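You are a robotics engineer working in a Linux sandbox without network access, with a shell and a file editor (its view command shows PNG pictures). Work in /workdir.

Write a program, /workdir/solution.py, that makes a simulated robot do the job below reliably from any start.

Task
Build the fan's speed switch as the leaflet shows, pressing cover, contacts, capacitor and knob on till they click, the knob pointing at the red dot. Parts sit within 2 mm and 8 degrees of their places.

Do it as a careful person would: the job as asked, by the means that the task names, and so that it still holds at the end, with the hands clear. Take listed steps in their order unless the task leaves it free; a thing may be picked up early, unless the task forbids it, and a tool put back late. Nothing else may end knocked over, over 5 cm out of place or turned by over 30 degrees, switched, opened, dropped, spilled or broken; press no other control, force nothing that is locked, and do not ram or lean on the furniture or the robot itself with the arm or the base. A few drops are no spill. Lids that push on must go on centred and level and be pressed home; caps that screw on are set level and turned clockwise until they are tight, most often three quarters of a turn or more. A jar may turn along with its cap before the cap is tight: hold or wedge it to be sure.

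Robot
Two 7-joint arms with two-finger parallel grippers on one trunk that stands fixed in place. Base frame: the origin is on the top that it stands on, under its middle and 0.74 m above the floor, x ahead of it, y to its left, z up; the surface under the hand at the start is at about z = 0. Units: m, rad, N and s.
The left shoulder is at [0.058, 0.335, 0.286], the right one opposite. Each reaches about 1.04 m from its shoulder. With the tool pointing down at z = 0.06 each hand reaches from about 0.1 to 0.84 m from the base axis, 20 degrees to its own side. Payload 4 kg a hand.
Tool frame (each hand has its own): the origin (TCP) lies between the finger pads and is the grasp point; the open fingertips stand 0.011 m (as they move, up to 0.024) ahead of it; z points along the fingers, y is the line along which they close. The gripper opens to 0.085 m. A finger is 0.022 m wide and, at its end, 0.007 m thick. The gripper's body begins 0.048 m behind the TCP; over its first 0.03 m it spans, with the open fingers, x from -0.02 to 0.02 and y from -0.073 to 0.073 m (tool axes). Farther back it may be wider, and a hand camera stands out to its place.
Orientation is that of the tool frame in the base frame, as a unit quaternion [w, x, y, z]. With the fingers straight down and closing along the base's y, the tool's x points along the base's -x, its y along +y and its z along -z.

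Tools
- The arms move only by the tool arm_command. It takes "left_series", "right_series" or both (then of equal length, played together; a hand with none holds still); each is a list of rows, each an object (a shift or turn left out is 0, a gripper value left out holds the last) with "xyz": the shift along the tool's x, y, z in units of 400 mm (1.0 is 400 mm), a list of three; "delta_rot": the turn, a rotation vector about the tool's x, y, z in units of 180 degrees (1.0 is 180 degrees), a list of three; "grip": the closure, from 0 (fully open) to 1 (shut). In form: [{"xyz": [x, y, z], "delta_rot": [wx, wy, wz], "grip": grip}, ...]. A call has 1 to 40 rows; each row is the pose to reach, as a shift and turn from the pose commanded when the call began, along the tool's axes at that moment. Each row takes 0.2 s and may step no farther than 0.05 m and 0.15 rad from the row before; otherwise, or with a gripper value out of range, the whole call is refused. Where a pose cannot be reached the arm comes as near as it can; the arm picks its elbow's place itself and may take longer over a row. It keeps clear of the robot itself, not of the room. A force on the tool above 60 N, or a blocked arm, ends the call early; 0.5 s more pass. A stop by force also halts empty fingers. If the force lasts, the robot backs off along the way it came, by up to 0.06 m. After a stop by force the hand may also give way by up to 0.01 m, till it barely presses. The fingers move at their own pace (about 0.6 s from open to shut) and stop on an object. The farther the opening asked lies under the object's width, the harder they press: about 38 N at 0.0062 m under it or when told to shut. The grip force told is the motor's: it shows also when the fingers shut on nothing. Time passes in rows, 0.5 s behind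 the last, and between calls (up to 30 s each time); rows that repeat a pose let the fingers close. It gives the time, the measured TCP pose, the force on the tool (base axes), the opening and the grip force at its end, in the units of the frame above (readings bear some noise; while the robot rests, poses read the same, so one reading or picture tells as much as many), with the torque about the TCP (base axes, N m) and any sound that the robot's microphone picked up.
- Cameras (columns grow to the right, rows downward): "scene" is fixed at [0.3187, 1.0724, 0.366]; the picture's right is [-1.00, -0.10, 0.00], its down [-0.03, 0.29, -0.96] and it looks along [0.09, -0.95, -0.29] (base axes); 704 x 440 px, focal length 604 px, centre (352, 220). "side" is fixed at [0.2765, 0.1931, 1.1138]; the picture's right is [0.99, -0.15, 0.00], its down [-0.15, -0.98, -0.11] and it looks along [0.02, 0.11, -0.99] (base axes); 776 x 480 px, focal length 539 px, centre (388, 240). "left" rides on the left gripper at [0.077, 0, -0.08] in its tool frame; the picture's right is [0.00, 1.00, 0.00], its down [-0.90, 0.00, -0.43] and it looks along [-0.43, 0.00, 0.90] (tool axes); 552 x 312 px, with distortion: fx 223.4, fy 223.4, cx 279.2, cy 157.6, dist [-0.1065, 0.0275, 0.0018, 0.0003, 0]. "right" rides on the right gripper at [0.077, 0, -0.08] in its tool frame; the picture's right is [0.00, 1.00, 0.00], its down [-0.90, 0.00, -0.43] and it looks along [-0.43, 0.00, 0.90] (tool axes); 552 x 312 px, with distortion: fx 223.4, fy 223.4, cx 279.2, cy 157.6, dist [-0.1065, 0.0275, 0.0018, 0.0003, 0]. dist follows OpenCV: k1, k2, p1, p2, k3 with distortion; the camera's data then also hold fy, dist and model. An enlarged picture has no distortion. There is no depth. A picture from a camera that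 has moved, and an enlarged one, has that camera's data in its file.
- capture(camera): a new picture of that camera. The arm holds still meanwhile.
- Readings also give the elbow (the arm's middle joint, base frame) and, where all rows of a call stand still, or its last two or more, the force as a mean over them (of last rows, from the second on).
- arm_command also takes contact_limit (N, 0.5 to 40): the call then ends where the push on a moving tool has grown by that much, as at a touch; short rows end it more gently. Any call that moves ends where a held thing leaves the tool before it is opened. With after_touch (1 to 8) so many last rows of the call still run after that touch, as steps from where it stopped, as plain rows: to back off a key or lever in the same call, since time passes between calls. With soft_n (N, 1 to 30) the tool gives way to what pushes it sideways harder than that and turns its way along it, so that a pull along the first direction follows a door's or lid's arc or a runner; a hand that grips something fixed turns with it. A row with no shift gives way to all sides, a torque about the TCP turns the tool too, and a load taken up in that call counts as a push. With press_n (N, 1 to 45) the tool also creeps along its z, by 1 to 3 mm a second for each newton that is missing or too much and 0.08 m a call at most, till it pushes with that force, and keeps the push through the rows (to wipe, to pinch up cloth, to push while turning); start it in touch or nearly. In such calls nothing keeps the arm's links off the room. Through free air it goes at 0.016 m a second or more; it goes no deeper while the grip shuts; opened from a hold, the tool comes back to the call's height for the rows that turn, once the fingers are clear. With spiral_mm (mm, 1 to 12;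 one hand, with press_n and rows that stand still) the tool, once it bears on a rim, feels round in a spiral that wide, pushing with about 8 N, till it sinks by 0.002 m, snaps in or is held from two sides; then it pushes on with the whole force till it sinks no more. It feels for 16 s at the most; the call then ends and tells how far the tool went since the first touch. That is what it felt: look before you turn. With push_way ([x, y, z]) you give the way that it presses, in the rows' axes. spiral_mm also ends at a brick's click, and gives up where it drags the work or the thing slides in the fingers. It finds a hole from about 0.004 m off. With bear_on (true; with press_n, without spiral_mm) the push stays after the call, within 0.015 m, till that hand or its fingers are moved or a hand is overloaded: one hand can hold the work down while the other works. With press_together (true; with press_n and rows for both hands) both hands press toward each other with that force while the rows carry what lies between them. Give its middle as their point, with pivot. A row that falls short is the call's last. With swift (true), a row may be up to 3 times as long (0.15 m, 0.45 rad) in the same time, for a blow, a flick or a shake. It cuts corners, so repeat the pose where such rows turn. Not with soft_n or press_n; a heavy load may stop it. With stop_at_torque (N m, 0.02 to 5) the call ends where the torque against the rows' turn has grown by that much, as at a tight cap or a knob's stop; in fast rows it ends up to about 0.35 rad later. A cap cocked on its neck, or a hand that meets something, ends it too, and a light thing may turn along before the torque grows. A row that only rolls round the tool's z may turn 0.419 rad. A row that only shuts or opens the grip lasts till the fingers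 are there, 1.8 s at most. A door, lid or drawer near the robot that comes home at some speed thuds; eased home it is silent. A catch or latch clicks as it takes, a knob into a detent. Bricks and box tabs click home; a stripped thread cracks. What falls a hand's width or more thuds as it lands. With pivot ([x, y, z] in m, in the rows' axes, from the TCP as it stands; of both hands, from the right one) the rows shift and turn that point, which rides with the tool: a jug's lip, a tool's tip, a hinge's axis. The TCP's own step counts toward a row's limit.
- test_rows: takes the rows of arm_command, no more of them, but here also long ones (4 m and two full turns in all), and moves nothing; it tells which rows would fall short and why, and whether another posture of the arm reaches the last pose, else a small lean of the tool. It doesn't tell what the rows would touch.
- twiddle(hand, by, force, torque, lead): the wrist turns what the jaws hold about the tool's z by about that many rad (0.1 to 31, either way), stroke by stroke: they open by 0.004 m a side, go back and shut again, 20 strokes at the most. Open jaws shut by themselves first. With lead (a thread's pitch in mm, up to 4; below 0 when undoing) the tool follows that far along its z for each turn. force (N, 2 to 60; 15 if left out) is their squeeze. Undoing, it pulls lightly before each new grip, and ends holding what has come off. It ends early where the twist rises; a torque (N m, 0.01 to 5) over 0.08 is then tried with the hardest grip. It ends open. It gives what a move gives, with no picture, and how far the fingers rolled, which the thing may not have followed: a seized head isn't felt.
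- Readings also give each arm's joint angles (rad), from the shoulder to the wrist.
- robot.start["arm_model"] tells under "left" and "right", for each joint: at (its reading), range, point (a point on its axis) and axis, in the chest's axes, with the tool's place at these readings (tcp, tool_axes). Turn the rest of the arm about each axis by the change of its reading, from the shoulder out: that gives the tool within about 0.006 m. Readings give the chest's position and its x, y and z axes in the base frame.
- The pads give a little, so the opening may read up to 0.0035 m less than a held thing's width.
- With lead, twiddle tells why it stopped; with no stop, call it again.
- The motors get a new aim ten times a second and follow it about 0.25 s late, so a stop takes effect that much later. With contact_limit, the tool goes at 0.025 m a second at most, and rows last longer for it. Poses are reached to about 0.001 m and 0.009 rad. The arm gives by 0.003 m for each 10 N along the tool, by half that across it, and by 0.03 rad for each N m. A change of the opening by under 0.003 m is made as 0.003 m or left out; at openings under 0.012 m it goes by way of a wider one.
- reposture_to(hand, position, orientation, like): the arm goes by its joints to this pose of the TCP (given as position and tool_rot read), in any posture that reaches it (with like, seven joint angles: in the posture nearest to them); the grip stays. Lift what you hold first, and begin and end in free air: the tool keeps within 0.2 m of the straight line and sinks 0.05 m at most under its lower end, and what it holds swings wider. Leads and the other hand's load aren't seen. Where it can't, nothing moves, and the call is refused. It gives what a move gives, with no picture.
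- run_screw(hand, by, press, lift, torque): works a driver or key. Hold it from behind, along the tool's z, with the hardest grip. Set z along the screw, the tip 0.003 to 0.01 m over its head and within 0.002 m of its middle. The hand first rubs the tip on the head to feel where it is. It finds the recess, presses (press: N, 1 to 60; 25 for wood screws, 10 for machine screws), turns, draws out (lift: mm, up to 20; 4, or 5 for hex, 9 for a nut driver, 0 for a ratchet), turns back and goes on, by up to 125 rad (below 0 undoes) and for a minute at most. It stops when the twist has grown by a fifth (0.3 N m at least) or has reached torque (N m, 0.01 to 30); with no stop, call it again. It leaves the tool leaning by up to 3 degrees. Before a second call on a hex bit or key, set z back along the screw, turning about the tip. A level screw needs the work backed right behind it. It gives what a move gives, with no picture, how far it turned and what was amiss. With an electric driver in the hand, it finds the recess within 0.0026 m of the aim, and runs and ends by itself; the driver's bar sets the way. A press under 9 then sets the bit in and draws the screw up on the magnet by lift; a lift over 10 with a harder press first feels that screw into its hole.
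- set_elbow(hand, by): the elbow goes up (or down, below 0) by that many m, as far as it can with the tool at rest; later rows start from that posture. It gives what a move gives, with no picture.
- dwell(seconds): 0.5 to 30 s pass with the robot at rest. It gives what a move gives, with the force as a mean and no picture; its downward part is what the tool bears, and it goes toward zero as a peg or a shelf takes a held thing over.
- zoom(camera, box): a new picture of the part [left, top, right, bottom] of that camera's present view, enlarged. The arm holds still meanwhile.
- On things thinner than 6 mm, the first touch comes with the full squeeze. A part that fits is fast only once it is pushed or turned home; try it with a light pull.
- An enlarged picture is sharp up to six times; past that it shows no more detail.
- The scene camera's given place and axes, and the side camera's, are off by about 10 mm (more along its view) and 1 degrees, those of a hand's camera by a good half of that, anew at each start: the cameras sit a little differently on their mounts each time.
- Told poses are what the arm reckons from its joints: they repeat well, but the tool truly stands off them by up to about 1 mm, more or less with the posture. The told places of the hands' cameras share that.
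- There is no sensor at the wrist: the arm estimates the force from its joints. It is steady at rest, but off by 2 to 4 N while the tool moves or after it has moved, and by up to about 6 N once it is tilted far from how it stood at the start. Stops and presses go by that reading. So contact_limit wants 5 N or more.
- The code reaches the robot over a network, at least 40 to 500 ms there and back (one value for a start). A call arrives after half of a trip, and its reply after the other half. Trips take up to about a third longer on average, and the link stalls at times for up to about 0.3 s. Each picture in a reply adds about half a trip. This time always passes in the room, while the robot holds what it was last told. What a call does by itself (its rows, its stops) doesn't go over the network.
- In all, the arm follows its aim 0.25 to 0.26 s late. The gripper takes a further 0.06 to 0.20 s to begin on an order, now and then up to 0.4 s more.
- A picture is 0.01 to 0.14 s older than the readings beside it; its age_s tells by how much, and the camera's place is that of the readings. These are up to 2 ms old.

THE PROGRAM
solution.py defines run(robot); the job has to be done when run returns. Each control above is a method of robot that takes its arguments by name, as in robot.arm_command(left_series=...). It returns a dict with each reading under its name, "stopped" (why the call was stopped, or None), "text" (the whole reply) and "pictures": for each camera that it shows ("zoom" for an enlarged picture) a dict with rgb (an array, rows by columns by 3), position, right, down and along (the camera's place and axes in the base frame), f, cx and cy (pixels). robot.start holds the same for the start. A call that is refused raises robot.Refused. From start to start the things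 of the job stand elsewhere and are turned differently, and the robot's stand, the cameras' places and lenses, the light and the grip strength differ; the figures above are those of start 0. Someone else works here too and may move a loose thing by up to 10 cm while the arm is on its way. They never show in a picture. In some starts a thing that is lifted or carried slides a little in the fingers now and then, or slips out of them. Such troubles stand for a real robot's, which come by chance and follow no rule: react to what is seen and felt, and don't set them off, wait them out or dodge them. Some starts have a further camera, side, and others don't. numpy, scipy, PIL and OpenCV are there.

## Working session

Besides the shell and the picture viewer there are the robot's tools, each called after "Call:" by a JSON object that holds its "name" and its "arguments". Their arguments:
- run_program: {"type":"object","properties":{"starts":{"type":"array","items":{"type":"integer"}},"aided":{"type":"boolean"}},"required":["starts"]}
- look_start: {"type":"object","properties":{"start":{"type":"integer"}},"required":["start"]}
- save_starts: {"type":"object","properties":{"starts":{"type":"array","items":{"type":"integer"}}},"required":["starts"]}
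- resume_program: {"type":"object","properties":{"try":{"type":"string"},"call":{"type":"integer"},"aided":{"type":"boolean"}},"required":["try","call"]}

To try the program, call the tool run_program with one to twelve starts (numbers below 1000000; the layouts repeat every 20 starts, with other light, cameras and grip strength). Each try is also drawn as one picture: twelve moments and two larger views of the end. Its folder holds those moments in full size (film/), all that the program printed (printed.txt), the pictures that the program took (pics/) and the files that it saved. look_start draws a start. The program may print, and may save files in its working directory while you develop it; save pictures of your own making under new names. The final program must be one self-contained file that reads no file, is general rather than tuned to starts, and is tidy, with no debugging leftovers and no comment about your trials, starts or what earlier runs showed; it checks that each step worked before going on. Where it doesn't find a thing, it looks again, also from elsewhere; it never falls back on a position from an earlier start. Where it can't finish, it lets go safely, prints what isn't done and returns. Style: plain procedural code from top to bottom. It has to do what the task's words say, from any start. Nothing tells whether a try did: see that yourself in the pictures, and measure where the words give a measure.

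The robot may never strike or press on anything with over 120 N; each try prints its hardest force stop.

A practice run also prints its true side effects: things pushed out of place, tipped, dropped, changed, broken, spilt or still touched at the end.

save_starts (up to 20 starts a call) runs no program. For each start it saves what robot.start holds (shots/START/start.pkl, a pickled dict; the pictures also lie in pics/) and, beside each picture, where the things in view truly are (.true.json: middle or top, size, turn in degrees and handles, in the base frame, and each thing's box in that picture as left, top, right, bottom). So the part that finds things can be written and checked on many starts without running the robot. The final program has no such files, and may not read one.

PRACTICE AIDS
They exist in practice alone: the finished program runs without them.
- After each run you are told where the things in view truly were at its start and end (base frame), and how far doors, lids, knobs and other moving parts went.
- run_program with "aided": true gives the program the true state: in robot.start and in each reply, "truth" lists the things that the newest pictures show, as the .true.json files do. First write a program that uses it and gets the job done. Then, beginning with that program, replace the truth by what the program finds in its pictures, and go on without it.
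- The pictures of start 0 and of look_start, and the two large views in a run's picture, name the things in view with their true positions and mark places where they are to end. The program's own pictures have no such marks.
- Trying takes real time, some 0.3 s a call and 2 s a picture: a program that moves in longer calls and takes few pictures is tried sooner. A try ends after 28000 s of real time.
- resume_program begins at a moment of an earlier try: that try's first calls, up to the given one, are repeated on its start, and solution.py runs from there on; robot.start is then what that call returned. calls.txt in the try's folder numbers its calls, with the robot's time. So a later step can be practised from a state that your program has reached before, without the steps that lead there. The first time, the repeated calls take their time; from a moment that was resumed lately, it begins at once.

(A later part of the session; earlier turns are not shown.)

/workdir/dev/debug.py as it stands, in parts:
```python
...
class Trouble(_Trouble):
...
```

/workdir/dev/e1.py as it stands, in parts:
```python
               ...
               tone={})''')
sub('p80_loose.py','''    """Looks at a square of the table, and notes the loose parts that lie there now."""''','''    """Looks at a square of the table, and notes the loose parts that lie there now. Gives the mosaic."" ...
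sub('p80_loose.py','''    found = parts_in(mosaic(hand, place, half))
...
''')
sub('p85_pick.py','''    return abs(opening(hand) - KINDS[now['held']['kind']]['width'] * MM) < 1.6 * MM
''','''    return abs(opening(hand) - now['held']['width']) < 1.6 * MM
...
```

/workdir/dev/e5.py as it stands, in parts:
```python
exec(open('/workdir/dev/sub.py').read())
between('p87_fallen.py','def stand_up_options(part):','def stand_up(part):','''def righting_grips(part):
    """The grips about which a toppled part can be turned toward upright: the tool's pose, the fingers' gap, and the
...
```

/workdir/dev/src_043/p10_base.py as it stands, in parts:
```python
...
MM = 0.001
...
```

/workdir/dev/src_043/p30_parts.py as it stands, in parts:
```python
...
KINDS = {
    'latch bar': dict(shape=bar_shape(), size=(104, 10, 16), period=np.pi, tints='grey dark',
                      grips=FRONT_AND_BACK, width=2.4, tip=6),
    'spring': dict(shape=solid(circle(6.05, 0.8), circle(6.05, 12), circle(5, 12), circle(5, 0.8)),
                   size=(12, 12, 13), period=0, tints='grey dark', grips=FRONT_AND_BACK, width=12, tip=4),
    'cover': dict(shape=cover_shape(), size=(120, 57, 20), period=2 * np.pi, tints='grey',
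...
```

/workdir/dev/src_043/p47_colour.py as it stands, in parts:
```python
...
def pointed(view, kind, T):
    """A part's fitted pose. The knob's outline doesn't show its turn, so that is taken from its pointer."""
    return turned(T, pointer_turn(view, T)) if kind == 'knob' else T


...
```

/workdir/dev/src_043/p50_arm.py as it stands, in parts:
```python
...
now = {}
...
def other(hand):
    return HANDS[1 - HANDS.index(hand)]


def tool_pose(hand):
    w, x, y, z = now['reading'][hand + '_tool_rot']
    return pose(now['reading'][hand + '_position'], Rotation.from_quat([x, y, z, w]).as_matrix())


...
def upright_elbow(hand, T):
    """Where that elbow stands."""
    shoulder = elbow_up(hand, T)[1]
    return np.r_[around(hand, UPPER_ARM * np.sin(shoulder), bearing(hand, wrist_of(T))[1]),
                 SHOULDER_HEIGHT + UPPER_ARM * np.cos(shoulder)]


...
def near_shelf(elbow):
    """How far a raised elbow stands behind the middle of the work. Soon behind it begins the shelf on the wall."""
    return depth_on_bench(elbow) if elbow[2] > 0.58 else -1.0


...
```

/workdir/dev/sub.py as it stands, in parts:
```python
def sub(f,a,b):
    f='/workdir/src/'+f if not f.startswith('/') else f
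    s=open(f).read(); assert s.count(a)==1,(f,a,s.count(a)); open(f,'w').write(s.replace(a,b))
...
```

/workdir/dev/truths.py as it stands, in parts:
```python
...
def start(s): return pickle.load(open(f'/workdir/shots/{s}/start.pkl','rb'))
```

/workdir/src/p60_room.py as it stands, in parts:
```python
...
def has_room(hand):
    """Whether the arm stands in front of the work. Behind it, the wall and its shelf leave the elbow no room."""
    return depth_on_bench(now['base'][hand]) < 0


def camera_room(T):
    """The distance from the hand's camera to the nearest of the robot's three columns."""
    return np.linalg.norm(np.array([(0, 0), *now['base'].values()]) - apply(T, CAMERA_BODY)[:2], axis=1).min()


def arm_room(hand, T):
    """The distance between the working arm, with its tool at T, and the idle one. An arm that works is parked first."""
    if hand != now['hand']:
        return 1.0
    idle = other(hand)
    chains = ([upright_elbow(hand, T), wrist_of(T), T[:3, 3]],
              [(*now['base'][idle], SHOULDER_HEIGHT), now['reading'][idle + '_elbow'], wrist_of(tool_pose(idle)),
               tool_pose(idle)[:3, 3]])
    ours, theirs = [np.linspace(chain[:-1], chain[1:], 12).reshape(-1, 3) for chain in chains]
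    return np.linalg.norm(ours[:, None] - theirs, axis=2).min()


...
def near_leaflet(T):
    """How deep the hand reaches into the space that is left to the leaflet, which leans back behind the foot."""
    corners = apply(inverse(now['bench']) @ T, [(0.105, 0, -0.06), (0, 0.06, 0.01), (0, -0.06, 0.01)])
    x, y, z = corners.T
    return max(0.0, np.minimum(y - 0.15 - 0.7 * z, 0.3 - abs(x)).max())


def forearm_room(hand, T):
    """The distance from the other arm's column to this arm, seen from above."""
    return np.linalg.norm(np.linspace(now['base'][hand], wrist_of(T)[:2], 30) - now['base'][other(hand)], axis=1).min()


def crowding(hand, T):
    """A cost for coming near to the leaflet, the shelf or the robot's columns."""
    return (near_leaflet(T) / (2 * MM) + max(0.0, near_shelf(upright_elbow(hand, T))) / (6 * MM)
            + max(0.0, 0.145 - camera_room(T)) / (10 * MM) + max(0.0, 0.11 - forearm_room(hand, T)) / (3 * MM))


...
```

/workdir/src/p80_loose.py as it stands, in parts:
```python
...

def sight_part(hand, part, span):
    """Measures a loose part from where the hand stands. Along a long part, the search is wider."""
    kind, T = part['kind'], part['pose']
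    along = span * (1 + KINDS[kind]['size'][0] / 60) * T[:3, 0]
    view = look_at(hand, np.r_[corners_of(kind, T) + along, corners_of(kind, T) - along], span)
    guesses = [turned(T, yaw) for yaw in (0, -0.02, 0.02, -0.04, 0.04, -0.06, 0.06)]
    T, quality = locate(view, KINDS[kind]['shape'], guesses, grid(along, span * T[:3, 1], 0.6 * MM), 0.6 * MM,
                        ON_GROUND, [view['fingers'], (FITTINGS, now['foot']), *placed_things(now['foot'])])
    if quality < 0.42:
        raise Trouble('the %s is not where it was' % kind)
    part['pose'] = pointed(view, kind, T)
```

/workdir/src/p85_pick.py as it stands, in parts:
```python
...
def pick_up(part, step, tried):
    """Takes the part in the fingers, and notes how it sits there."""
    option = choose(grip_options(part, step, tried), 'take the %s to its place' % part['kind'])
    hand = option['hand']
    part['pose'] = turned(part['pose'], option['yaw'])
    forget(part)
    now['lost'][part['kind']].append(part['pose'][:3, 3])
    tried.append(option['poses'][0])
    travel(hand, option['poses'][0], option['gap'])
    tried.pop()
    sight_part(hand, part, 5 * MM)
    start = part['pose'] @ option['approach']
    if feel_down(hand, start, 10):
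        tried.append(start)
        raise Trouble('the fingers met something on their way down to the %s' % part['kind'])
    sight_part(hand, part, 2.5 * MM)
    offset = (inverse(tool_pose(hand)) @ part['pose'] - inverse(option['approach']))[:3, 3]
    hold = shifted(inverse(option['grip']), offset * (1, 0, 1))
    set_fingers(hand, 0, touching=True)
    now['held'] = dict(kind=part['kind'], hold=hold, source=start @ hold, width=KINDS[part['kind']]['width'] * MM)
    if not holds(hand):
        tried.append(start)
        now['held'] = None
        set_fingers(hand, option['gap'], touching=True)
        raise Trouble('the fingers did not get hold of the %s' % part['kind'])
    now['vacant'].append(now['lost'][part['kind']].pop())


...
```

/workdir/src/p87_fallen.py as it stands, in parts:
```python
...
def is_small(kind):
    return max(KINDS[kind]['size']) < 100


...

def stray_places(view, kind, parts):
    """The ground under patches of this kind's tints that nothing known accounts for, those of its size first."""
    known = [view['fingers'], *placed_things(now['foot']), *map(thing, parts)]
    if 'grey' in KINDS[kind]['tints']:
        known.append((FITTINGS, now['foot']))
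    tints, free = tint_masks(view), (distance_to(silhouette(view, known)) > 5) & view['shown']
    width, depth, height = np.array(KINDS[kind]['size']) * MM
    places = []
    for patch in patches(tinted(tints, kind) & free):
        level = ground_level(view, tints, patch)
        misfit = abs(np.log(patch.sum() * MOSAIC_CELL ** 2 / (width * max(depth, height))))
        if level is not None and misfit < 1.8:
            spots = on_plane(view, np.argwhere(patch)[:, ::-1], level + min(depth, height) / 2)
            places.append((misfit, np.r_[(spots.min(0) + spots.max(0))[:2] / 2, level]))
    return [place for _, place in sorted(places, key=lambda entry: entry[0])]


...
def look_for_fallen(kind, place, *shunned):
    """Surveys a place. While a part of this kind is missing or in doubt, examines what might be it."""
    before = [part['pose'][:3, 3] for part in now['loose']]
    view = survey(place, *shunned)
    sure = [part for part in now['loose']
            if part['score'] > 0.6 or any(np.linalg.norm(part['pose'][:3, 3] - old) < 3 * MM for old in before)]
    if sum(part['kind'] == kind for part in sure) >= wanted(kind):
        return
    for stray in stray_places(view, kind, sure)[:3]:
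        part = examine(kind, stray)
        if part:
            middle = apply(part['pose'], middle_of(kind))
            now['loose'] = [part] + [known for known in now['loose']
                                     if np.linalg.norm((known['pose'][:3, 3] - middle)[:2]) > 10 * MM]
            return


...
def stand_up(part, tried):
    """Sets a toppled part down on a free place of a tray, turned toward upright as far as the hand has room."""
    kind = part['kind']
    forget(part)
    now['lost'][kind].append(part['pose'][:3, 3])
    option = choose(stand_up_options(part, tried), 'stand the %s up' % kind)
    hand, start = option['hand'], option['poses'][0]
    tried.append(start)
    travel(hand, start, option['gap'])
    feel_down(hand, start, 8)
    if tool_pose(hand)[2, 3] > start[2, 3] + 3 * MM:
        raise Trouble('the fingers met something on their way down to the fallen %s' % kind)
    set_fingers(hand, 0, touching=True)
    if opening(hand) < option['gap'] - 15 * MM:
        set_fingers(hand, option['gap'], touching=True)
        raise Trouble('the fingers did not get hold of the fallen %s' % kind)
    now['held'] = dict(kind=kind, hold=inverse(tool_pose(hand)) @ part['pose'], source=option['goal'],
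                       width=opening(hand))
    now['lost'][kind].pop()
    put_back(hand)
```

```bash
cd /workdir; cat src/p90*.py src/p95*.py; cat dev/debug.py; cat dev/x_drop2.py
```

```text
# ---------------------------------------------------------------- setting a part in

TILTS = (-0.4, -0.28, -0.16, 0.16, 0.28, 0.4)


def hold_in(view, kind, hold, gap):
    """The held part's pose in a picture and its quality. The more it has sunk or swung, the better it has to fit."""
    shape, tool = KINDS[kind]['shape'], view['tool']
    gripped, pad = tool @ hold, tool @ pose((0, 0, finger_reach(gap) - 5 * MM))
    fits = []
    for sunk, swings, spread in ((0, 0, 0.05 * MM), (1.2 * MM, 0, 0.6 * MM), (4 * MM, 10, 1 * MM)):
        guesses = [nudged(pad, (0, 0, 0, 0, 0.03 * k, 0)) @ inverse(pad) @ gripped for k in range(-swings, swings + 1)]
        shifts = grid(0.6 * MM * tool[:3, 0], 0.5 * MM * tool[:3, 1], 0.6 * MM)
        shifts = np.concatenate([shifts - z * UP for z in np.arange(0, 2 * sunk + 1e-6, 0.6 * MM)])
        turns = abs(hold[:3, :3].T) @ (0.02, 0.03 if swings else 0.003, 0.02)
        spreads = np.r_[0.5 * MM, 0.5 * MM, spread, turns]
        fits += fits_of(view, shape, guesses, shifts, 0.6 * MM, spreads, [view['fingers']])

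    def merit(fit):
        change = difference(gripped, fit[0])
        swing = abs((hold[:3, :3] @ change[3:])[1])
        return fit[1] - min(0.13, 0.04 * np.linalg.norm(change[:3]) / MM) - min(0.15, swing)
    return max(fits, key=merit)


def sight_held(hand):
    """Measures how the part sits in the fingers. If it isn't square to them, it may be cocked between them."""
    held, kind, gap = now['held'], now['held']['kind'], opening(hand)
    view = look_at(hand, corners_of(kind, tool_pose(hand) @ held['hold']), 6 * MM)
    T, quality = hold_in(view, kind, held['hold'], gap)
    if quality < 0.4:
        pad = pose((0, 0, finger_reach(gap) - 5 * MM))
        cocked = [nudged(pad, (0, 0, 0, roll, 0, 0)) @ inverse(pad) @ held['hold'] for roll in SLANTS[1:]]
        T, quality = max((hold_in(view, kind, hold, gap) for hold in cocked), key=lambda fit: fit[1])
        if quality < 0.55:
            raise Trouble('the %s is not to be made out in the fingers' % kind)
    held['hold'] = inverse(view['tool']) @ pointed(view, kind, T)


def sight_foot(hand, step, span):
    """Measures the foot round the step's place. Tells whether it still stands about where it did."""
    margin = (25 + 0.6 * max(KINDS[step['kind']]['size'])) * MM
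    view = look_at(hand, apply(now['foot'], np.array([step['place'], (0, 0, DECK)]) * MM), margin)
    T, quality = locate(view, FITTINGS, [now['foot']], grid((span, 0, 0), (0, span, 0), 0.6 * MM), 0.6 * MM,
                        (2 * MM, 2 * MM, 1 * MM, 0.002, 0.002, 0.01),
                        [view['fingers'], *held_things(hand), *placed_things(now['foot'])])
    if quality > 0.5:
        now['foot'] = upright(*T[:3, 3], yaw_of(T))
    return quality > 0.5


def tool_for(step, height):
    """The tool's pose that brings the held part to a height (mm) over its place."""
    return raised(now['foot'] @ seat_of(step), height * MM) @ inverse(now['held']['hold'])


def is_guided(hand, step):
    """Whether the held part has gone far enough down, without being pushed aside."""
    error = (tool_pose(hand) - tool_for(step, step['guided']))[:3, 3]
    return now['snapped'] or (error[2] < 0 and np.linalg.norm(error[:2]) < 3.5 * MM)


def hover(hand, step):
    """Carries the held part to just over its guide, and measures both there."""
    for _ in range(3):
        travel(hand, tool_for(step, step['entry'] + 12))
        if sight_foot(hand, step, 4 * MM):
            if feel_down(hand, tool_for(step, step['entry'] + 5), 10):
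                lift_clear(hand)
                sight_held(hand)
                continue
            sight_held(hand)
            if sight_foot(hand, step, 2 * MM):
                return
        find_foot(hand)
    raise Trouble('the %s could not be brought over its place' % step['kind'])


def set_in(hand, step):
    """Lowers the held part onto its place, feeling for it if it catches on the rim, and lets go."""
    hover(hand, step)
    feel_down(hand, tool_for(step, -0.5), 10, 2.5 * MM)
    if not is_guided(hand, step):
        press(hand, 12, -UP, spiral_mm=2.5)
    if not is_guided(hand, step):
        raise Trouble('the %s does not go in' % step['kind'])
    let_go(hand, step['release'] * MM)


def sits_right(hand, step, height):
    """Whether a picture from where the hand stands shows the part in its place, at most a height (mm) over it.
    If it fits the picture clearly better beside its place, on its guide or tilted, that pose is noted."""
    seat, kind = now['foot'] @ seat_of(step), step['kind']
    shape, view = KINDS[kind]['shape'], look_at(hand, corners_of(kind, seat), 8 * MM)
    others = [view['fingers'], (FITTINGS, now['foot']), *placed_things(now['foot'], but=step)]
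    T, quality = locate(view, shape, [raised(seat, z * MM) for z in np.arange(0, height + 0.1, 0.7)], np.zeros((1, 3)),
                        0.5 * MM, (0.1 * MM, 0.1 * MM, 1 * MM, 0.02, 0.02, 0.05), others)
    guesses = [raised(seat, z * MM) for z in np.linspace(0, min(step['entry'], 14), 5)]
    guesses += [nudged(guesses[2], (0, 0, 0, *tilt * axis, 0)) for axis in np.eye(2) for tilt in TILTS]
    astray, better = locate(view, shape, guesses, grid(8 * MM * seat[:3, 0], 8 * MM * seat[:3, 1], 0.7 * MM), 0.7 * MM,
                            (1 * MM, 1 * MM, 1 * MM, 0.04, 0.04, 0.05), others)
    (here, depth), (there, _) = [project(view, corners_of(kind, P)) for P in (T, astray)]
    apart = (np.linalg.norm(there - here, axis=1) * depth).mean() / view['f']
    if better > max(0.55, quality + 0.1) and apart > 1.2 * MM:
        now['astray'] = astray
        return False
    error = abs(difference(seat, pointed(view, kind, T)))
    return quality > 0.42 and error[:2].max() < 1.5 * MM and error[2] < (height + 2) * MM and error[3:].max() < 0.12


def look_from(step, dislike):
    """Takes the working hand's camera to another side of the step's place, and measures the foot from there."""
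    hand = now['hand']
    go_over(hand, apply(now['foot'], seat_of(step)[:3, 3]), 0.1, FULL_OPENING, dislike)
    if not sight_foot(hand, step, 4 * MM):
        find_foot(hand)
        sight_foot(hand, step, 4 * MM)


def is_in_place(step, height):
    """Whether the part is seen in its place, from one side or from two more. The bar shows that only from its side."""
    hand, headings, now['astray'] = now['hand'], [], None
    if step['kind'] == 'latch bar':
        look_from(step, lambda heading: abs(np.cos(heading - yaw_of(now['foot']))))
    while not sits_right(hand, step, height):
        if len(headings) == 2:
            return False
        headings.append(heading_of(now['aim'][hand]))
        look_from(step, elsewhere(*headings))
    return True


def thumbs_on(step, heading, pitch):
    """The tool with its fingertips on the middle of the part's top, in the foot's axes."""
    T = tips_at(KINDS[step['kind']]['size'][2] * MM, heading, pitch, step['thumbs'] * MM)
    return seat_of(step) @ shifted(T, 7 * MM * np.sign(T[2, 0].round(2)) * T[:3, 0] * (1, 1, 0))


def press_home(step):
    """Presses on the part's top with the fingertips, harder and harder, till it snaps in. False if no part is there."""
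    options = []
    for heading in FRONT_AND_BACK if step['thumbs'] else FRONT_AND_BACK + SIDES:
        for pitch in PITCHES if heading in FRONT_AND_BACK else (0,):
            T = now['foot'] @ thumbs_on(step, heading, pitch)
            options += ways_to([T], 60 * abs(pitch) + effort(now['hand'], now['aim'][now['hand']], T),
                               thumbs=thumbs_on(step, heading, pitch))
    option = choose(options, 'press the %s home' % step['kind'])
    hand = option['hand']
    travel(hand, now['foot'] @ option['thumbs'], step['thumbs'] * MM)
    if not sight_foot(hand, step, 4 * MM):
        find_foot(hand)
        raise Trouble('the foot is not where it was')
    if not feel_down(hand, raised(now['foot'] @ option['thumbs'], -8 * MM), 7, 3.5 * MM):
        return False
    for force in (16, 26, 36, 45):
        if not now['snapped']:
            press(hand, force, -give(hand))
    if not now['snapped']:
        send(hand, [shifted(now['aim'][hand], -give(hand) * (55 - load(hand)))] * 4, touching=True)
    lift_clear(hand)
    if not now['snapped']:
        raise Trouble('the %s does not snap in' % step['kind'])
    return True


def aim_knob(step):
    """Turns the knob, while it is still loose on its shaft, till it is seen to point at the red dot."""
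    for _ in range(3):
        hand = now['hand']
        sight_foot(hand, step, 4 * MM)
        seat = now['foot'] @ seat_of(step)
        view = look_at(hand, corners_of('knob', seat), 8 * MM)
        T, quality = locate(view, KINDS['knob']['shape'], [raised(seat, z * MM) for z in range(step['guided'])],
                            np.zeros((1, 3)), 0.5 * MM, (0.3 * MM, 0.3 * MM, 1 * MM, 0.001, 0.001, 0.001),
                            [view['fingers']])
        if quality < 0.42 or abs(pointer_turn(view, T)) < 0.045 or now['snapped']:
            return
        pick_up(dict(kind='knob', pose=pointed(view, 'knob', T)), step, [])
        hand, hold = now['hand'], now['held']['hold']
        goal = upright(*(now['aim'][hand] @ hold)[:3, 3], yaw_of(seat)) @ inverse(hold)
        slide(hand, goal, touching=True, stop_at_torque=0.3)
        let_go(hand, step['release'] * MM)


# ---------------------------------------------------------------- the job

def clear_hand():
    """Lifts the working hand, and puts back what it still holds. What it has lost is looked for under it."""
    hand = now['hand']
    for action in (lift_clear, put_back):
        if now['held'] and not holds(hand):
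            now['lost'][now['held']['kind']].append(tool_pose(hand)[:3, 3])
            now.update(held=None, fallen=True)
        if now['held'] or action is lift_clear:
            action(hand)


def make_fast(step):
    """Checks the part that was set in, and presses it home if it is to snap. False if it isn't in its place."""
    if 'thumbs' not in step:
        return is_in_place(step, 0)
    if step['kind'] == 'knob':
        aim_knob(step)
    return now['snapped'] or (is_in_place(step, step['guided']) and press_home(step))


def do_step(step):
    """Fetches the step's part, sets it in and presses it home; where something goes wrong, looks and tries anew."""
    kind, tried = step['kind'], []
    now.update(snapped=False, fallen=False)
    for attempt in range(10):
        now['fallen'] |= attempt > 1
        try:
            clear_hand()
            if step not in now['placed']:
                part = find_part(kind)
                if part is None:
                    break
                if tilt_of(part['pose']) > TOPPLED:
                    stand_up(part, tried)
                    continue
                pick_up(part, step, tried)
                set_in(now['hand'], step)
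                now['placed'].append(step)
            if make_fast(step):
                return
            now['placed'].remove(step)
            now['fallen'] = True
            if now['astray'] is None:
                now['lost'][kind].append(apply(now['foot'], seat_of(step)[:3, 3]))
            else:
                now['loose'].append(dict(kind=kind, pose=now['astray'], score=1.0))
            raise Trouble('the %s is not in its place' % kind)
        except Trouble as trouble:
            print('Trying again: %s.' % trouble)
    raise Trouble('the %s could not be found or fitted' % kind)


def parts_amiss():
    """Looks the finished switch over, from a height that leaves the hand clear of it. Names what doesn't sit right."""
    hand = now['hand']
    go_over(hand, now['foot'][:3, 3], 0.15, FULL_OPENING)
    sight_foot(hand, STEPS[-1], 4 * MM)
    return [step['kind'] for step in STEPS if step['kind'] not in ('latch bar', 'spring') and not is_in_place(step, 0)]


def withdraw():
    """Leaves the work with empty fingers. What can't be put back is set down under the hand."""
    hand = now['hand']
    try:
        clear_hand()
    except Trouble:
        if now['held']:
            feel_down(hand, raised(now['aim'][hand], hanging(hand) - now['aim'][hand][2, 3]), 8)
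            let_go(hand, 8 * MM)
    slide(hand, raised(now['aim'][hand], max(0.0, WAITING_HEIGHT - now['aim'][hand][2, 3])))


def run(robot):
    begin(robot)
    to_do = list(STEPS)
    try:
        set_out(robot)
        while to_do:
            do_step(to_do[0])
            del to_do[0]
        amiss = parts_amiss()
        print('Not seen in place at the end: %s.' % ', '.join(amiss) if amiss else 'The speed switch is built.')
    except Trouble as trouble:
        print('Stopped: %s. Not done: %s.' % (trouble, ', '.join(step['kind'] for step in to_do) or 'the last look'))
    try:
        if now['hand']:
            withdraw()
    except Trouble as trouble:
        print('The hand could not withdraw: %s.' % trouble)


# ======== development logging
import pickle, time as _time, traceback
LOG=[]
def log(*a):
    with open('trace.txt','a') as f: print(*a,file=f)
np.set_printoptions(suppress=True,linewidth=220,precision=3)
def mm(v): return np.round(np.asarray(v)*1e3,1)
def keep(view,shape=None,T=None,q=0,others=(),tag='',**k):
    v={a:b for a,b in view.items() if a not in('tones','rgb','fingers')}; v['jpg']=cv2.imencode('.webp',view['rgb'],[cv2.IMWRITE_WEBP_QUALITY,96])[1]; v['opening']=opening(now['hand']) if now.get('hand') else 0
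    name=lambda s:next((n for n,K in KINDS.items() if K['shape'] is s),'FITTINGS' if s is FITTINGS else 'FOOT' if s is FOOT else None)
    LOG.append(dict(view=v,shape=(name(shape) or 'FOOT') if shape is not None else None,T=T,q=q,others=[(name(s),P) for s,P in others if name(s)],tag=tag,truth=now.get('truth'),**k)); return len(LOG)-1
def caller(n=2):
    import sys
    return sys._getframe(n).f_code.co_name
_send=send
def send(hand,poses,gap=None,touching=False,**o):
    s=_send(hand,poses,gap,touching,**o); r=now['reading']; o.pop('push_way',0)
    log('    send',hand[0],caller(3),len(poses),'' if gap is None else 'gap %.4f'%gap,o or '','to',mm(poses[-1][:3,3]),'err',mm(tool_pose(hand)[:3,3]-poses[-1][:3,3]),'F',r[hand+'_ft_force'],'op',r[hand+'_opening'],'el',np.round(r[hand+'_elbow'],3),'%.2f'%elbow_aside(hand),'q7',r[hand+'_joint angles'][6],[l[:170] for l in r['text'].split('\n') if not l.startswith(('left','right','chest','time'))] or '','t',r['time'])
    return s
_locate=locate
def locate(view,shape,guesses,shifts,step,spread,others=(),**k):
    t=_time.time(); T,q=_locate(view,shape,guesses,shifts,step,spread,others,**k)
    if caller() not in QUIET:
        i=keep(view,shape,T,q,others,caller(),guess=guesses[0]); log('  locate#%d'%i,caller(),LOG[i]['shape'],'q %.2f'%q,'d',mm(difference(guesses[0],T)),'%.1fs'%(_time.time()-t))
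    return T,q
QUIET=('parts_in','fit_patch')
_mosaic=mosaic
def mosaic(hand,centre,half):
    v=_mosaic(hand,centre,half); log('  mosaic#%d'%keep(v,tag='mosaic',foot=now['foot'],bench=now['bench'],placed=list(now['placed'])),mm(centre)); return v
_solve=solve_mount
_lsq=least_squares
def least_squares(*a,**k):
    f=_lsq(*a,**k); log('  rms %.2f'%np.sqrt(np.mean(f.fun[6:]**2)),mm(f.x)); return f
def solve_mount(hand,s):
    r=_solve(hand,s); log('  mount',hand,len(s),r,'foot',mm(now['foot'][:3,3]),round(np.degrees(yaw_of(now['foot'])),2)); return r
_hold_in=hold_in
def hold_in(view,kind,hold,gap):
    T,q=_hold_in(view,kind,hold,gap); log('  locate#%d hold_in q %.2f'%(keep(view,KINDS[kind]['shape'],T,q,(),'sight_held',guess=view['tool']@hold),q)); return T,q
_reach=reachable
def reachable(hand,*g):
    r=_reach(hand,*g)
    if not r: log('  unreachable',hand,caller(),[(np.round(T[:3,3]*1e3).astype(int).tolist(),round(np.degrees(heading_of(T))),np.round(lean_of(T),2).tolist()) for T in g],now.get('why','')[28:125])
    return r
_parts_in=parts_in
def parts_in(view):
    t=_time.time(); r=_parts_in(view); log('  parts',[(p['kind'],mm(p['pose'][:3,3]).tolist(),round(np.degrees(yaw_of(p['pose']))),round(float(p['score']),2)) for p in r],'%.1fs'%(_time.time()-t))
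    log('  odd truth',[(t['name'],t['centre'],t['foot_top_z'],t['yaw'],t['tilt']) for t in now.get('truth') or [] if t['tilt']>3 and 'leaf' not in t['name']]); return r
_choose=choose
def choose(*a):
    t=_time.time(); o=_choose(*a); log('  choose',caller(),o['hand'],'cost %.1f gap %.0f'%(o['cost'],o.get('gap',0)*1e3),'lean',np.round(lean_of(o['poses'][0]),2),'rolls',np.round([wrist_roll(o['hand'],T) for T in o['poses']],2),'%.1fs'%(_time.time()-t)); return o
_do=do_step
def do_step(step):
    log('=====',len(now['placed']),step['kind'],'t',now['reading']['time'],'call',CALLS[0])
    pickle.dump({k:({a:b for a,b in v.items() if a!='pictures'} if k=='reading' else v) for k,v in now.items() if k!='robot'},open('state%d.pkl'%len(now['placed']),'wb'))
    return _do(step)
CALLS=[0]
RESUME=None
_begin,_set_out=begin,set_out
def begin(robot):
    if not RESUME: return _begin(robot)
    now.clear(); now.update(pickle.load(open(RESUME,'rb')),robot=robot)
    if 'calibrated' not in now:
        now['calibrated']=set(now['mount'])
        for h in HANDS: now['mount'].setdefault(h,pose((0.077, 0, -0.0802), turn((0, -0.4448, 0)) @ turn((0, 0, np.pi / 2))))
def set_out(robot):
    if not RESUME: _set_out(robot)
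_ft=find_trays
def find_trays(h):
    a=yaw_of(now['bench']); _ft(h); log('  trays',np.round(now['trays'],3)[:,:2].tolist(),'bench %.0f -> %.0f'%(np.degrees(a),np.degrees(yaw_of(now['bench']))))
_dot=find_red_dot
def find_red_dot(s):
    a=_dot(s); log('  dot %.1f'%np.degrees(a)); return a
_out=is_guided
def is_guided(hand,step):
    h=_out(hand,step); log('  out',mm(difference(now['foot']@seat_of(step),tool_pose(hand)@now['held']['hold'])),h,now['snapped']); return h
def true_of(kind,near):
    c=[t for t in now.get('truth') or [] if kind.split()[0] in t['name']]
    return min(c,key=lambda t:np.linalg.norm(t['centre']-near)) if c else None
_held=sight_held
def sight_held(hand):
    H=now['held']['hold']; kind=now['held']['kind']
    try: _held(hand)
    finally:
        c=apply(tool_pose(hand)@H,(0,0,KINDS[kind]['size'][2]/2*MM)); t=true_of(kind,c)
        log('  hold',mm(now['held']['hold'][:3,3]-H[:3,3]),mm(turn_of(now['held']['hold']@inverse(H))),*(('TRUE',mm(tool_pose(hand)[:3,:3].T@(t['centre']-c)),t['tilt']) if t else ()))
_sits=sits_right
def sits_right(hand,step,h):
    r=_sits(hand,step,h); S=now['foot']@seat_of(step); t=true_of(step['kind'],S[:3,3]); log('  sits',r,*(('TRUE',mm(S[:3,:3].T@(t['centre']-S[:3,3])),t['foot_top_z'],t['tilt']) if t else ())); return r
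_pt=pointer_turn
def pointer_turn(view,T):
    a=_pt(view,T)
    if caller(3)!='parts_in': log('  pointer',caller(2),caller(3),'%.1f deg'%np.degrees(a))
    return a
class Spy:
    def __init__(s,r): s.r=r; s.start=r.start; s.Refused=r.Refused
    def __getattr__(s,n):
        f=getattr(s.r,n)
        def g(**k):
            CALLS[0]+=1
            try: x=f(**k)
            except s.r.Refused as e: log('  REFUSED',n,e); raise
            if n=='test_rows': now['why']=x['text'][:170]
            if n in('reposture_to','set_elbow'): log('  ',n,k.get('by',''),x[k['hand']+'_joint angles'],x[k['hand']+'_elbow'],x['stopped'],x['time'])
            if 'truth' in x and n in('zoom','capture'): now['truth']=x['truth']
            if n in('zoom','capture','test_rows') and 'heard' in x['text']: log('  HEARD in',n,[l for l in x['text'].split('\n') if 'heard' in l])
            return x
        return g
_Trouble=Trouble
class Trouble(_Trouble):
    def __init__(s,*a): super().__init__(*a); log('!!! TROUBLE',caller(),*a)
_run=run
def run(robot):
    t=_time.time()
    try: _run(Spy(robot))
    except Exception: log(traceback.format_exc()); raise
    finally:
        pickle.dump(LOG,open('log.pkl','wb')); log('real %.0f s'%(_time.time()-t))

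# experiment: drop parts once on their way; go on after a step that fails
_hover=hover; DROPPED=[]; RNG=[]
def hover(hand,step):
    if not RNG: RNG.append(np.random.default_rng(int(abs(now['foot'][0,3])*1e7)+2))
    rng=RNG[0]
    if step not in DROPPED:
        DROPPED.append(step)
        if rng.random()<CHANCE.get(step['kind'],0.7):
            poses=route(hand,now['aim'][hand],tool_for(step,step['entry']+12))
            k=rng.integers(2,len(poses)+1)
            if k>12:
                send(hand,poses[:k-8]); poses=poses[k-8:]; k=8
            poses=(poses+[poses[-1]]*3)[:k+2]
            rows=rows_to(hand,poses); rows[k-1]['grip']=float(np.clip(1-(opening(hand)+0.008)/FULL_OPENING,0,1))
            take_reading(hand,ask('arm_command',**{hand+'_series':rows}))
            ask('dwell',seconds=1.0); wide_view(hand)
            log('DROP',step['kind'],[(t['name'],t['centre'],t['tilt']) for t in now.get('truth') or [] if t['tilt']>3 and 'leaf' not in t['name']])
            raise Trouble('test drop')
    return _hover(hand,step)
CHANCE={'latch bar':0.3,'cover':0.4,'spring':0.3,'red key':.7,'white key':.7,'yellow key':.7,'blue key':.7,'capacitor':1,'knob':1,'contact':0.7}
_any=any_pose
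def any_pose(views,kind,place):
    T,q=_any(views,kind,place); c=apply(T,middle_of(kind)); t=true_of(kind,c)
    ids=[keep(v,KINDS[kind]['shape'],T,q,(),'any_pose',place=place,foot=now['foot'],placed=list(now['placed'])) for v in views]
    log('  ANY',ids,kind,'q %.2f tilt %.0f'%(q,np.degrees(tilt_of(T))),'at',mm(c),'place',mm(place),*(('TRUE',mm(t['centre']-c),t['tilt']) if t else ())); return T,q
_su=stand_up
def stand_up(part,tried):
    log('  STAND',part['kind'],'tilt %.0f'%np.degrees(tilt_of(part['pose']))); _su(part,tried); wide_view(now['hand'])
    t=true_of(part['kind'],now['lost'][part['kind']][-1]); log('  STOOD',t and (t['centre'],t['tilt']))
def run(robot):
    begin(robot); set_out(robot); fails=0
    for step in STEPS:
        try: do_step(step)
        except Trouble as e:
            log('FAILED',step['kind']); print('FAILED',step['kind']); break
    withdraw()
```

```bash
cd /workdir; cat src/p70*.py; cat dev/t_other2.py; cat dev/sub.py
```

```text
# ---------------------------------------------------------------- finding the foot

def box_corners(T, width, depth, bottom, top):
    return apply(T, np.array(list(product((-width / 2, width / 2), (-depth / 2, depth / 2), (bottom, top)))) * MM)


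def fitting_corners(foot):
    return box_corners(foot, 165, 125, DECK, DECK + 10) + apply(pose(rotation=foot[:3, :3]), (0, 0.01, 0))


def seat_of(step):
    """The part's place, in the foot's axes. The knob's pointer, along its -y, is to point at the red dot."""
    return upright(*np.array(step['place']) * MM, now['dot'] + np.pi / 2 if step['kind'] == 'knob' else 0)


def placed_things(foot, but=None):
    return [(KINDS[step['kind']]['shape'], foot @ seat_of(step)) for step in now['placed'] if step != but]


def at_depths(view, guesses, count, step=0.005):
    """The guesses, and each of them nearer to the camera and farther from it by up to count steps."""
    ray = unit(guesses[0][:3, 3] - view['camera'][:3, 3])
    return [shifted(T, k * step * ray) for T in guesses for k in sorted(range(-count, count + 1), key=abs)]


def search_foot(hand):
    """Looks for the foot in the hand camera's whole picture. Gives its pose, or None."""
    sure, rough = rough_foot([wide_view(hand)])
    if sure < 0.2:
        return None
    view = look_at(hand, box_corners(rough, 200, 200, 0, DECK), 0.02)
    shape = joined(FOOT, *[moved(*thing) for thing in placed_things(np.eye(4))])
    guesses = [upright(*rough[:2, 3], 0, yaw) for yaw in np.arange(0, 2 * np.pi, 0.07)]
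    guesses = at_depths(view, guesses, 0 if hand in now['calibrated'] else 1, 0.012)
    T, quality = locate(view, shape, guesses, grid((0.045, 0, 0), (0, 0.045, 0), 3 * MM), 3 * MM,
                        (0.01, 0.01, 0.01, 0.02, 0.02, 0.05), [view['fingers'], *held_things(hand)])
    return T if quality > 0.45 else None


def find_foot(hand):
    """Finds the foot with the hand's camera: from over the place where it is thought to be, then from round there."""
    for shift in ((0, 0), (0, -0.08), (-0.18, 0), (0.18, 0), (-0.3, -0.08), (0.3, -0.08)):
        try:
            go_over(hand, apply(now['foot'], (*shift, 0)), gap=None if now['held'] else FULL_OPENING)
        except Trouble:
            continue
        T = search_foot(hand)
        if T is not None:
            now['foot'] = upright(*T[:2, 3], 0, yaw_of(T))
            return
    raise Trouble('the fan foot is not to be seen')


def solve_mount(hand, sightings):
    """Finds how the camera sits on the hand, and the foot on the table. Tells whether the sightings agree on that."""
    marks = box_corners(np.eye(4), 140, 110, DECK, POST_TOP)

    def misfits(x):
        foot = now['foot'] @ upright(x[6], x[7], 0, x[8])
        errors = [x[:6] / (0.02, 0.02, 0.02, 0.03, 0.03, 0.03)]
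        for view, T in sightings:
            corrected = {**view, 'camera': nudged(view['camera'], x[:6])}
            errors.append((project(corrected, apply(foot, marks))[0] - project(view, apply(T, marks))[0]).ravel())
        return np.concatenate(errors)

    fit = least_squares(misfits, np.zeros(9), x_scale=0.001, loss='soft_l1')
    if np.sqrt(np.mean(fit.fun[6:] ** 2)) > 1.5:
        return False
    now['mount'][hand] = nudged(now['mount'][hand], fit.x[:6])
    now['foot'] = now['foot'] @ upright(fit.x[6], fit.x[7], 0, fit.x[8])
    now['calibrated'].add(hand)
    return True


def find_red_dot(sightings):
    """The direction from the knob's shaft to the red dot, in the foot's axes."""
    direction = toward_red(sightings, (*DIAL, DECK), range(21, 27))
    if direction is None:
        raise Trouble('the red dot is not to be seen')
    return direction


def calibrate(hand):
    """Measures the camera's true place on the hand by looking at the foot from all round. Gives those sightings."""
    for attempt in range(3):
        find_foot(hand)
        middle = apply(now['foot'], (0, -0.01 * attempt, 0.14))
        sign = np.sign(wrist_roll(hand, now['aim'][hand])) or 1
        sightings = []
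        for roll in sign * np.array([2.2, 0.75, -0.75, -2.2]):
            goal = pointing_down(middle, bearing(hand, middle)[1] + np.pi + roll)
            if not reachable(hand, goal):
                continue
            travel(hand, goal)
            view = look_at(hand, fitting_corners(now['foot']), 0.015)
            others = [view['fingers'], *placed_things(now['foot'])]
            guesses = at_depths(view, [turned(now['foot'], yaw) for yaw in np.arange(-2, 3) * 0.017], 5)
            T, quality = locate(view, FOOT, guesses, grid((0.036, 0, 0), (0, 0.036, 0), 1.5 * MM), 1.5 * MM,
                                (0.01, 0.01, 0.01, 0.02, 0.02, 0.03), others)
            T, quality = refine(view, FITTINGS, T, T, (0.01, 0.01, 0.01, 0.03, 0.03, 0.03),
                                [view['fingers'], *placed_things(T)], (3, 3, 2, 2, 1.5, 1.5, 1.5), 900)
            if quality > 0.55:
                sightings.append((view, T))
        if len(sightings) >= 3 and solve_mount(hand, sightings):
            return sightings
    raise Trouble('the %s camera could not be calibrated' % hand)


def take_over(hand):
    """Makes this hand the working one."""
    if now['hand'] != hand:
        park(other(hand))
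        now['hand'] = hand
    if hand not in now['calibrated']:
        stand_upright(hand)
        sightings = calibrate(hand)
        if 'dot' not in now:
            now['dot'] = find_red_dot(sightings)


def note_bench(T):
    """Notes the middle of the work, with x along the wall and y toward it. The trays are expected left and right."""
    now.update(bench=T, trays=[apply(T, (side * TRAY_DISTANCE, TRAY_DEPTH, 0)) for side in (-1, 1)])


def find_trays(hand):
    """Looks at both trays from high over the foot. The line between them runs along the wall."""
    go_over(hand, now['foot'][:3, 3], 0.26, dislike=lambda heading: 2 * abs(np.cos(heading - yaw_of(now['bench']))))
    view = wide_view(hand)
    for i, place in enumerate(now['trays']):
        floor = level_grid(place, 0.2, 0.005, TRAY_FLOOR)
        share = share_within(colour_is('green', colours_at(view, floor)), 0.125 / 0.005)
        if share.max() > 0.3:
            now['trays'][i] = floor[share > 0.95 * share.max()].mean(0)
    x, y, _ = now['trays'][1] - now['trays'][0]
    now['bench'] = upright(*np.mean(now['trays'], 0)[:2], 0, np.arctan2(y, x)) @ pose((0, -TRAY_DEPTH, 0))


def nearest_hand(place):
    return min(HANDS, key=lambda hand: bearing(hand, place)[0])


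def set_out(robot):
    """Finds the work, first roughly and then from near, and brings the arms to where they can begin."""
    pictures = list(robot.start['pictures'].values())
    sure, bench = rough_foot(fixed_views(pictures))
    draw_in(other(nearest_hand(bench[:3, 3])))
    draw_in(nearest_hand(bench[:3, 3]))
    if sure < 1:
        pictures += [ask('capture', camera=name)['pictures'][name] for name in robot.start['pictures']]
        sure, bench = rough_foot(fixed_views(pictures))
    if sure < 0.05:
        raise Trouble('the fan foot is not to be seen')
    now['hand'] = hand = nearest_hand(bench[:3, 3])
    if apply(inverse(bench), (*now['base'][hand] / 2, 0))[1] > 0:
        bench = turned(bench, np.pi)
    note_bench(bench)
    now['foot'] = bench
    stand_upright(hand)
    find_foot(hand)
    agree = np.cos(yaw_of(bench) - yaw_of(now['foot'])) > 0.9
    note_bench(pose(now['foot'][:3, 3], (bench if agree else now['foot'])[:3, :3]))
    take_over(hand)
    find_trays(hand)
    park(other(hand))
    now['unseen'] = now['trays'][::-1]
exec(open('/workdir/dev/lib.py').read())
import re
for d in sorted(glob.glob('runs/03[349]_*')):
    try: now.clear(); now.update(pickle.load(open(d+'/state9.pkl','rb')))
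    except Exception: continue
    if not has_room(other(now['hand'])): continue
    # follow both arms through the trace
    pos={}; best=[]
    for l in open(d+'/trace.txt'):
        m=re.search(r'send (\w) (\w+) .*?to \[(.*?)\].* el \[(.*?)\]',l)
        if not m: continue
        h='left' if m[1]=='l' else 'right'; p=np.array(m[3].split(),float)*MM
        now['reading'][h+'_position']=p; now['reading'][h+'_tool_rot']=[0,0,1,0]; now['reading'][h+'_elbow']=np.array(m[4].split(),float); pos[h]=1
        if len(pos)==2 and m[2] not in('draw_in','slide','park'):
            now['hand']=h; best.append((round(float(arm_room(h,pointing_down(p,0))),3),h,m[2],p.round(2).tolist()))
    print(d[5:],min(best))
def sub(f,a,b):
    f='/workdir/src/'+f if not f.startswith('/') else f
    s=open(f).read(); assert s.count(a)==1,(f,a,s.count(a)); open(f,'w').write(s.replace(a,b))
def between(f,a,b,new):
    f='/workdir/src/'+f if not f.startswith('/') else f
    s=open(f).read(); i=s.index(a); j=s.index(b,i) if b else len(s); open(f,'w').write(s[:i]+new+s[j:])
```

```bash
cd /workdir; cat src/p75*.py; ls -d runs/* tries/* 2>/dev/null | tail -5; ls
```

```text
# ---------------------------------------------------------------- finding the loose parts

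ON_GROUND = (3 * MM, 3 * MM, 0.3 * MM, 0.001, 0.001, 0.05)


def corners_of(kind, T):
    width, depth, height = KINDS[kind]['size']
    return box_corners(T, width, depth, 0, height)


def thing(part):
    return KINDS[part['kind']]['shape'], part['pose']


def wanted(kind):
    """How many parts of this kind have yet to go on the foot."""
    return sum(step['kind'] == kind for step in STEPS if step not in now['placed'])


def tinted(tints, kind):
    return np.any([tints[tint] for tint in KINDS[kind]['tints'].split()], 0)


def tint_agreement(view, mask, part, blind):
    """How well the mask of its tints fills a part's outline and ends there (0 to 1)."""
    cell = project(view, part['pose'][:3, 3])[1] / view['f']
    away = distance_to(silhouette(view, [thing(part)])) * cell
    inside, outside = away == 0, (away > 2 * MM) & (away < 5 * MM) & ~blind
    overhang = distance_to(mask | blind)[inside].max(initial=0) * cell
    if not outside.any() or blind[inside].mean() > 0.15 or overhang > 9.5 * MM:
        return 0.0
    return min(1.0, mask[inside].mean() / 0.55) * (1 - mask[outside].mean())


def ground_level(view, tints, patch):
    """The height of what a patch of a mosaic lies on: a tray, the table or the foot. None for anything else."""
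    away = distance_to(patch) * MOSAIC_CELL
    ring = (away > 1 * MM) & (away < 8 * MM)
    middle = on_plane(view, np.argwhere(patch).mean(0)[::-1], DECK * MM)
    on_foot = abs(apply(inverse(now['foot']), middle)[:2]).max() < 0.1
    levels = {'green': TRAY_FLOOR, 'wood': 0.0, **({'teal': DECK * MM} if on_foot else {})}
    tint = max(levels, key=lambda tint: tints[tint][ring].sum())
    return levels[tint] if tints[tint][ring].mean() > 0.25 else None


def patches(mask):
    """The patches of a mask that are wider than mere fringes."""
    for operation, size in ((cv2.MORPH_CLOSE, 5), (cv2.MORPH_OPEN, 7)):
        disc = cv2.getStructuringElement(cv2.MORPH_ELLIPSE, (size, size))
        mask = cv2.morphologyEx(mask.astype(np.uint8), operation, disc)
    count, labels, stats, _ = cv2.connectedComponentsWithStats(mask)
    return [labels == i for i in range(1, count) if stats[i, cv2.CC_STAT_AREA] > 100]


def fit_patch(view, kind, patch, level):
    """Poses of a part of this kind on a patch, with their qualities."""
    if level is None:
        return []
    shape, size, period = [KINDS[kind][key] for key in ('shape', 'size', 'period')]
    spots = on_plane(view, np.argwhere(patch)[:, ::-1], level + size[2] / 2 * MM)[:, :2]
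    middle = (spots.min(0) + spots.max(0)) / 2
    share = patch.sum() / max(1, silhouette(view, [(shape, upright(*middle, level, 0))]).sum())
    if not 0.2 < share < 4:
        return []
    span = np.maximum(np.ptp(spots, axis=0) - min(size[:2]) * MM, 0) / 2 + 6 * MM
    if max(size) > 100:
        span = np.minimum(span, 20 * MM)
    yaws = np.linspace(0, period, int(period * max(size[:2]) / 1.8) + 1, endpoint=False)
    guesses, shifts = [upright(*middle, level, yaw) for yaw in yaws], grid((span[0], 0, 0), (0, span[1], 0), 1.2 * MM)
    return fits_of(view, shape, guesses, shifts, 1.2 * MM, ON_GROUND, [view['fingers']], 12 if max(size) > 100 else 4)


def parts_in(view):
    """The loose parts that a mosaic shows, the surest first."""
    built = [(FITTINGS, now['foot']), *placed_things(now['foot'])]
    blind = (distance_to(silhouette(view, [view['fingers'], *built])) < 5) | ~view['shown']
    tints, candidates, parts = tint_masks(view), [], []
    for kind in filter(wanted, KINDS):
        mask = tinted(tints, kind) & ~blind
        for patch in patches(mask):
            for T, quality in fit_patch(view, kind, patch, ground_level(view, tints, patch)):
                if quality > 0.35 and in_picture(view, project(view, corners_of(kind, T))[0], 0).all():
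                    part = {'kind': kind, 'pose': pointed(view, kind, T)}
                    candidates.append({**part, 'score': quality * tint_agreement(view, mask, part, blind)})
    for part in sorted(candidates, key=lambda part: -part['score']):
        outline, taken = silhouette(view, [thing(part)]), silhouette(view, map(thing, parts))
        if (part['score'] > 0.36 and (outline & taken).sum() < 0.4 * outline.sum()
                and sum(known['kind'] == part['kind'] for known in parts) < wanted(part['kind'])):
            parts.append(part)
    return parts
runs/043_start518
runs/044_start501
runs/044_start502
runs/044_start514
runs/044_start518
dev
pics
runs
shots
solution.py
src
start0
```

```bash
cd /workdir; cp -r src dev/src_044; cat > /tmp/ed.py <<'EOF'
exec(open('/workdir/dev/sub.py').read())
sub('p60_room.py','''    """The distance between the working arm, with its tool at T, and the idle one. An arm that works is parked first."""
    if hand != now['hand']:
        return 1.0
    idle = other(hand)
''','''    """The distance between the arm, with its tool at T, and the other one, if that has no room to swing away."""
    idle = other(hand)
    if has_room(idle):
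        return 1.0
''')
sub('p60_room.py','''    """A cost for coming near to the leaflet, the shelf or the robot's columns."""
    return (near_leaflet(T) / (2 * MM) + max(0.0, near_shelf(upright_elbow(hand, T))) / (6 * MM)
            + max(0.0, 0.145 - camera_room(T)) / (10 * MM) + max(0.0, 0.11 - forearm_room(hand, T)) / (3 * MM))''',
'''    """A cost for coming near to the leaflet, the shelf, the robot's columns or its other arm."""
    return (near_leaflet(T) / (2 * MM) + max(0.0, near_shelf(upright_elbow(hand, T))) / (6 * MM)
            + max(0.0, 0.145 - camera_room(T)) / (10 * MM) + max(0.0, 0.11 - forearm_room(hand, T)) / (3 * MM)
            + max(0.0, 0.16 - arm_room(hand, T)) / (4 * MM))''')
sub('p80_loose.py','''def sight_part(hand, part, span):
    """Measures a loose part from where the hand stands. Along a long part, the search is wider."""''',
'''def sight_part(hand, part, span, least=0.0):
    """Measures a loose part from where the hand stands, and gives the fit's quality. A long part is sought farther."""''')
sub('p80_loose.py','''    if quality < 0.42:
        raise Trouble('the %s is not where it was' % kind)
    part['pose'] = pointed(view, kind, T)
''','''    if quality < max(0.42, least):
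        raise Trouble('the %s is not where it was' % kind)
    part['pose'] = pointed(view, kind, T)
    return quality
''')
sub('p85_pick.py','''    sight_part(hand, part, 5 * MM)
''','''    quality = sight_part(hand, part, 5 * MM)
''')
sub('p85_pick.py','''    sight_part(hand, part, 2.5 * MM)
''','''    sight_part(hand, part, 2.5 * MM, quality * (0.6 if is_small(part['kind']) else 0.76))
''')
sub('p87_fallen.py','''def stray_places(view, kind, parts):
    """The ground under patches of this kind's tints that nothing known accounts for, those of its size first."""''',
'''def stray_places(view, kind, parts, near):
    """The ground under patches of this kind's tints that nothing known accounts for: first those near, of its size."""''')
sub('p87_fallen.py','''            places.append((misfit, np.r_[(spots.min(0) + spots.max(0))[:2] / 2, level]))
''','''            middle = (spots.min(0) + spots.max(0))[:2] / 2
            places.append((misfit + 10 * np.linalg.norm(middle - near[:2]), np.r_[middle, level]))
''')
sub('p87_fallen.py','stray_places(view, kind, sure)[:3]','stray_places(view, kind, sure, place)[:3]')
sub('p87_fallen.py','''    if tool_pose(hand)[2, 3] > start[2, 3] + 3 * MM:
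        raise Trouble('the fingers met something on their way down to the fallen''','''    if tool_pose(hand)[2, 3] > start[2, 3] + max(3, min(KINDS[kind]['size']) / 4) * MM:
        raise Trouble('the fingers met something on their way down to the fallen''')
EOF
python /tmp/ed.py; awk 'length>120 {print FILENAME": "FNR}' src/*.py; grep -n "sight_part\|stray_places" src/*.py dev/debug.py; cat dev/t_q.py; grep -n "size=" src/p30*.py | cut -c1-150
```

```text
src/p80_loose.py:61:def sight_part(hand, part, span, least=0.0):
src/p85_pick.py:89:    quality = sight_part(hand, part, 5 * MM)
src/p85_pick.py:94:    sight_part(hand, part, 2.5 * MM, quality * (0.6 if is_small(part['kind']) else 0.76))
src/p87_fallen.py:26:def stray_places(view, kind, parts, near):
src/p87_fallen.py:114:    for stray in stray_places(view, kind, sure, place)[:3]:
import glob,re,collections,numpy as np
D=collections.defaultdict(list)
for f in sorted(glob.glob('runs/0[234][0-9]_*/trace.txt')):
    if f[5:8]<'028': continue
    L=open(f).read().split('\n'); q1=None; kind=None
    for i,l in enumerate(L):
        if 'choose pick_up' in l: q1=None
        m=re.search(r'locate#(\d+) sight_part (.*?) q ([\d.]+)',l)
        if m:
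            kind=m[2].split()[-1]
            if q1 is None: q1=float(m[3]); D[kind,'first'].append((q1,f[5:8]+'_'+f[14:17]+':'+m[1]))
            else: D[kind,'second'].append((float(m[3]),f[5:8]+'_'+f[14:17]+':'+m[1])); D[kind,'ratio'].append((round(float(m[3])/q1,2),f[5:8]+'_'+f[14:17]+':'+m[1]))
        m=re.search(r'locate#(\d+) hold_in q ([\d.]+)',l)
        if m: D[kind,'held'].append((float(m[2]),f[5:8]+'_'+f[14:17]+':'+m[1]))
for k in sorted(D,key=str):
    v=sorted(D[k]); a=np.array([x[0] for x in v]); print(k,len(v),'p10/50 %.2f %.2f'%tuple(np.percentile(a,[10,50])),' '.join('%.2f@%s'%x for x in v[:7]))
print([x for x in sorted(D['spring','ratio']) if 0.15<x[0]<0.78])
66:    'latch bar': dict(shape=bar_shape(), size=(104, 10, 16), period=np.pi, tints='grey dark',
69:                   size=(12, 12, 13), period=0, tints='grey dark', grips=FRONT_AND_BACK, width=12, tip=4),
70:    'cover': dict(shape=cover_shape(), size=(120, 57, 20), period=2 * np.pi, tints='grey',
72:    'contact': dict(shape=contact_shape(), size=(12, 14, 24), period=np.pi, tints='brown yellow',
74:    'capacitor': dict(shape=box(38.1, 20.1, 0, 27.8), size=(38, 20, 29), period=np.pi, tints='grey dark',
76:    'knob': dict(shape=knob_shape(), size=(32, 32, 19), period=2 * np.pi, tints='cream glare',
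78:    **{key: dict(shape=key_shape(dots), size=(20, 29, 25), period=np.pi, tints=tint,
```

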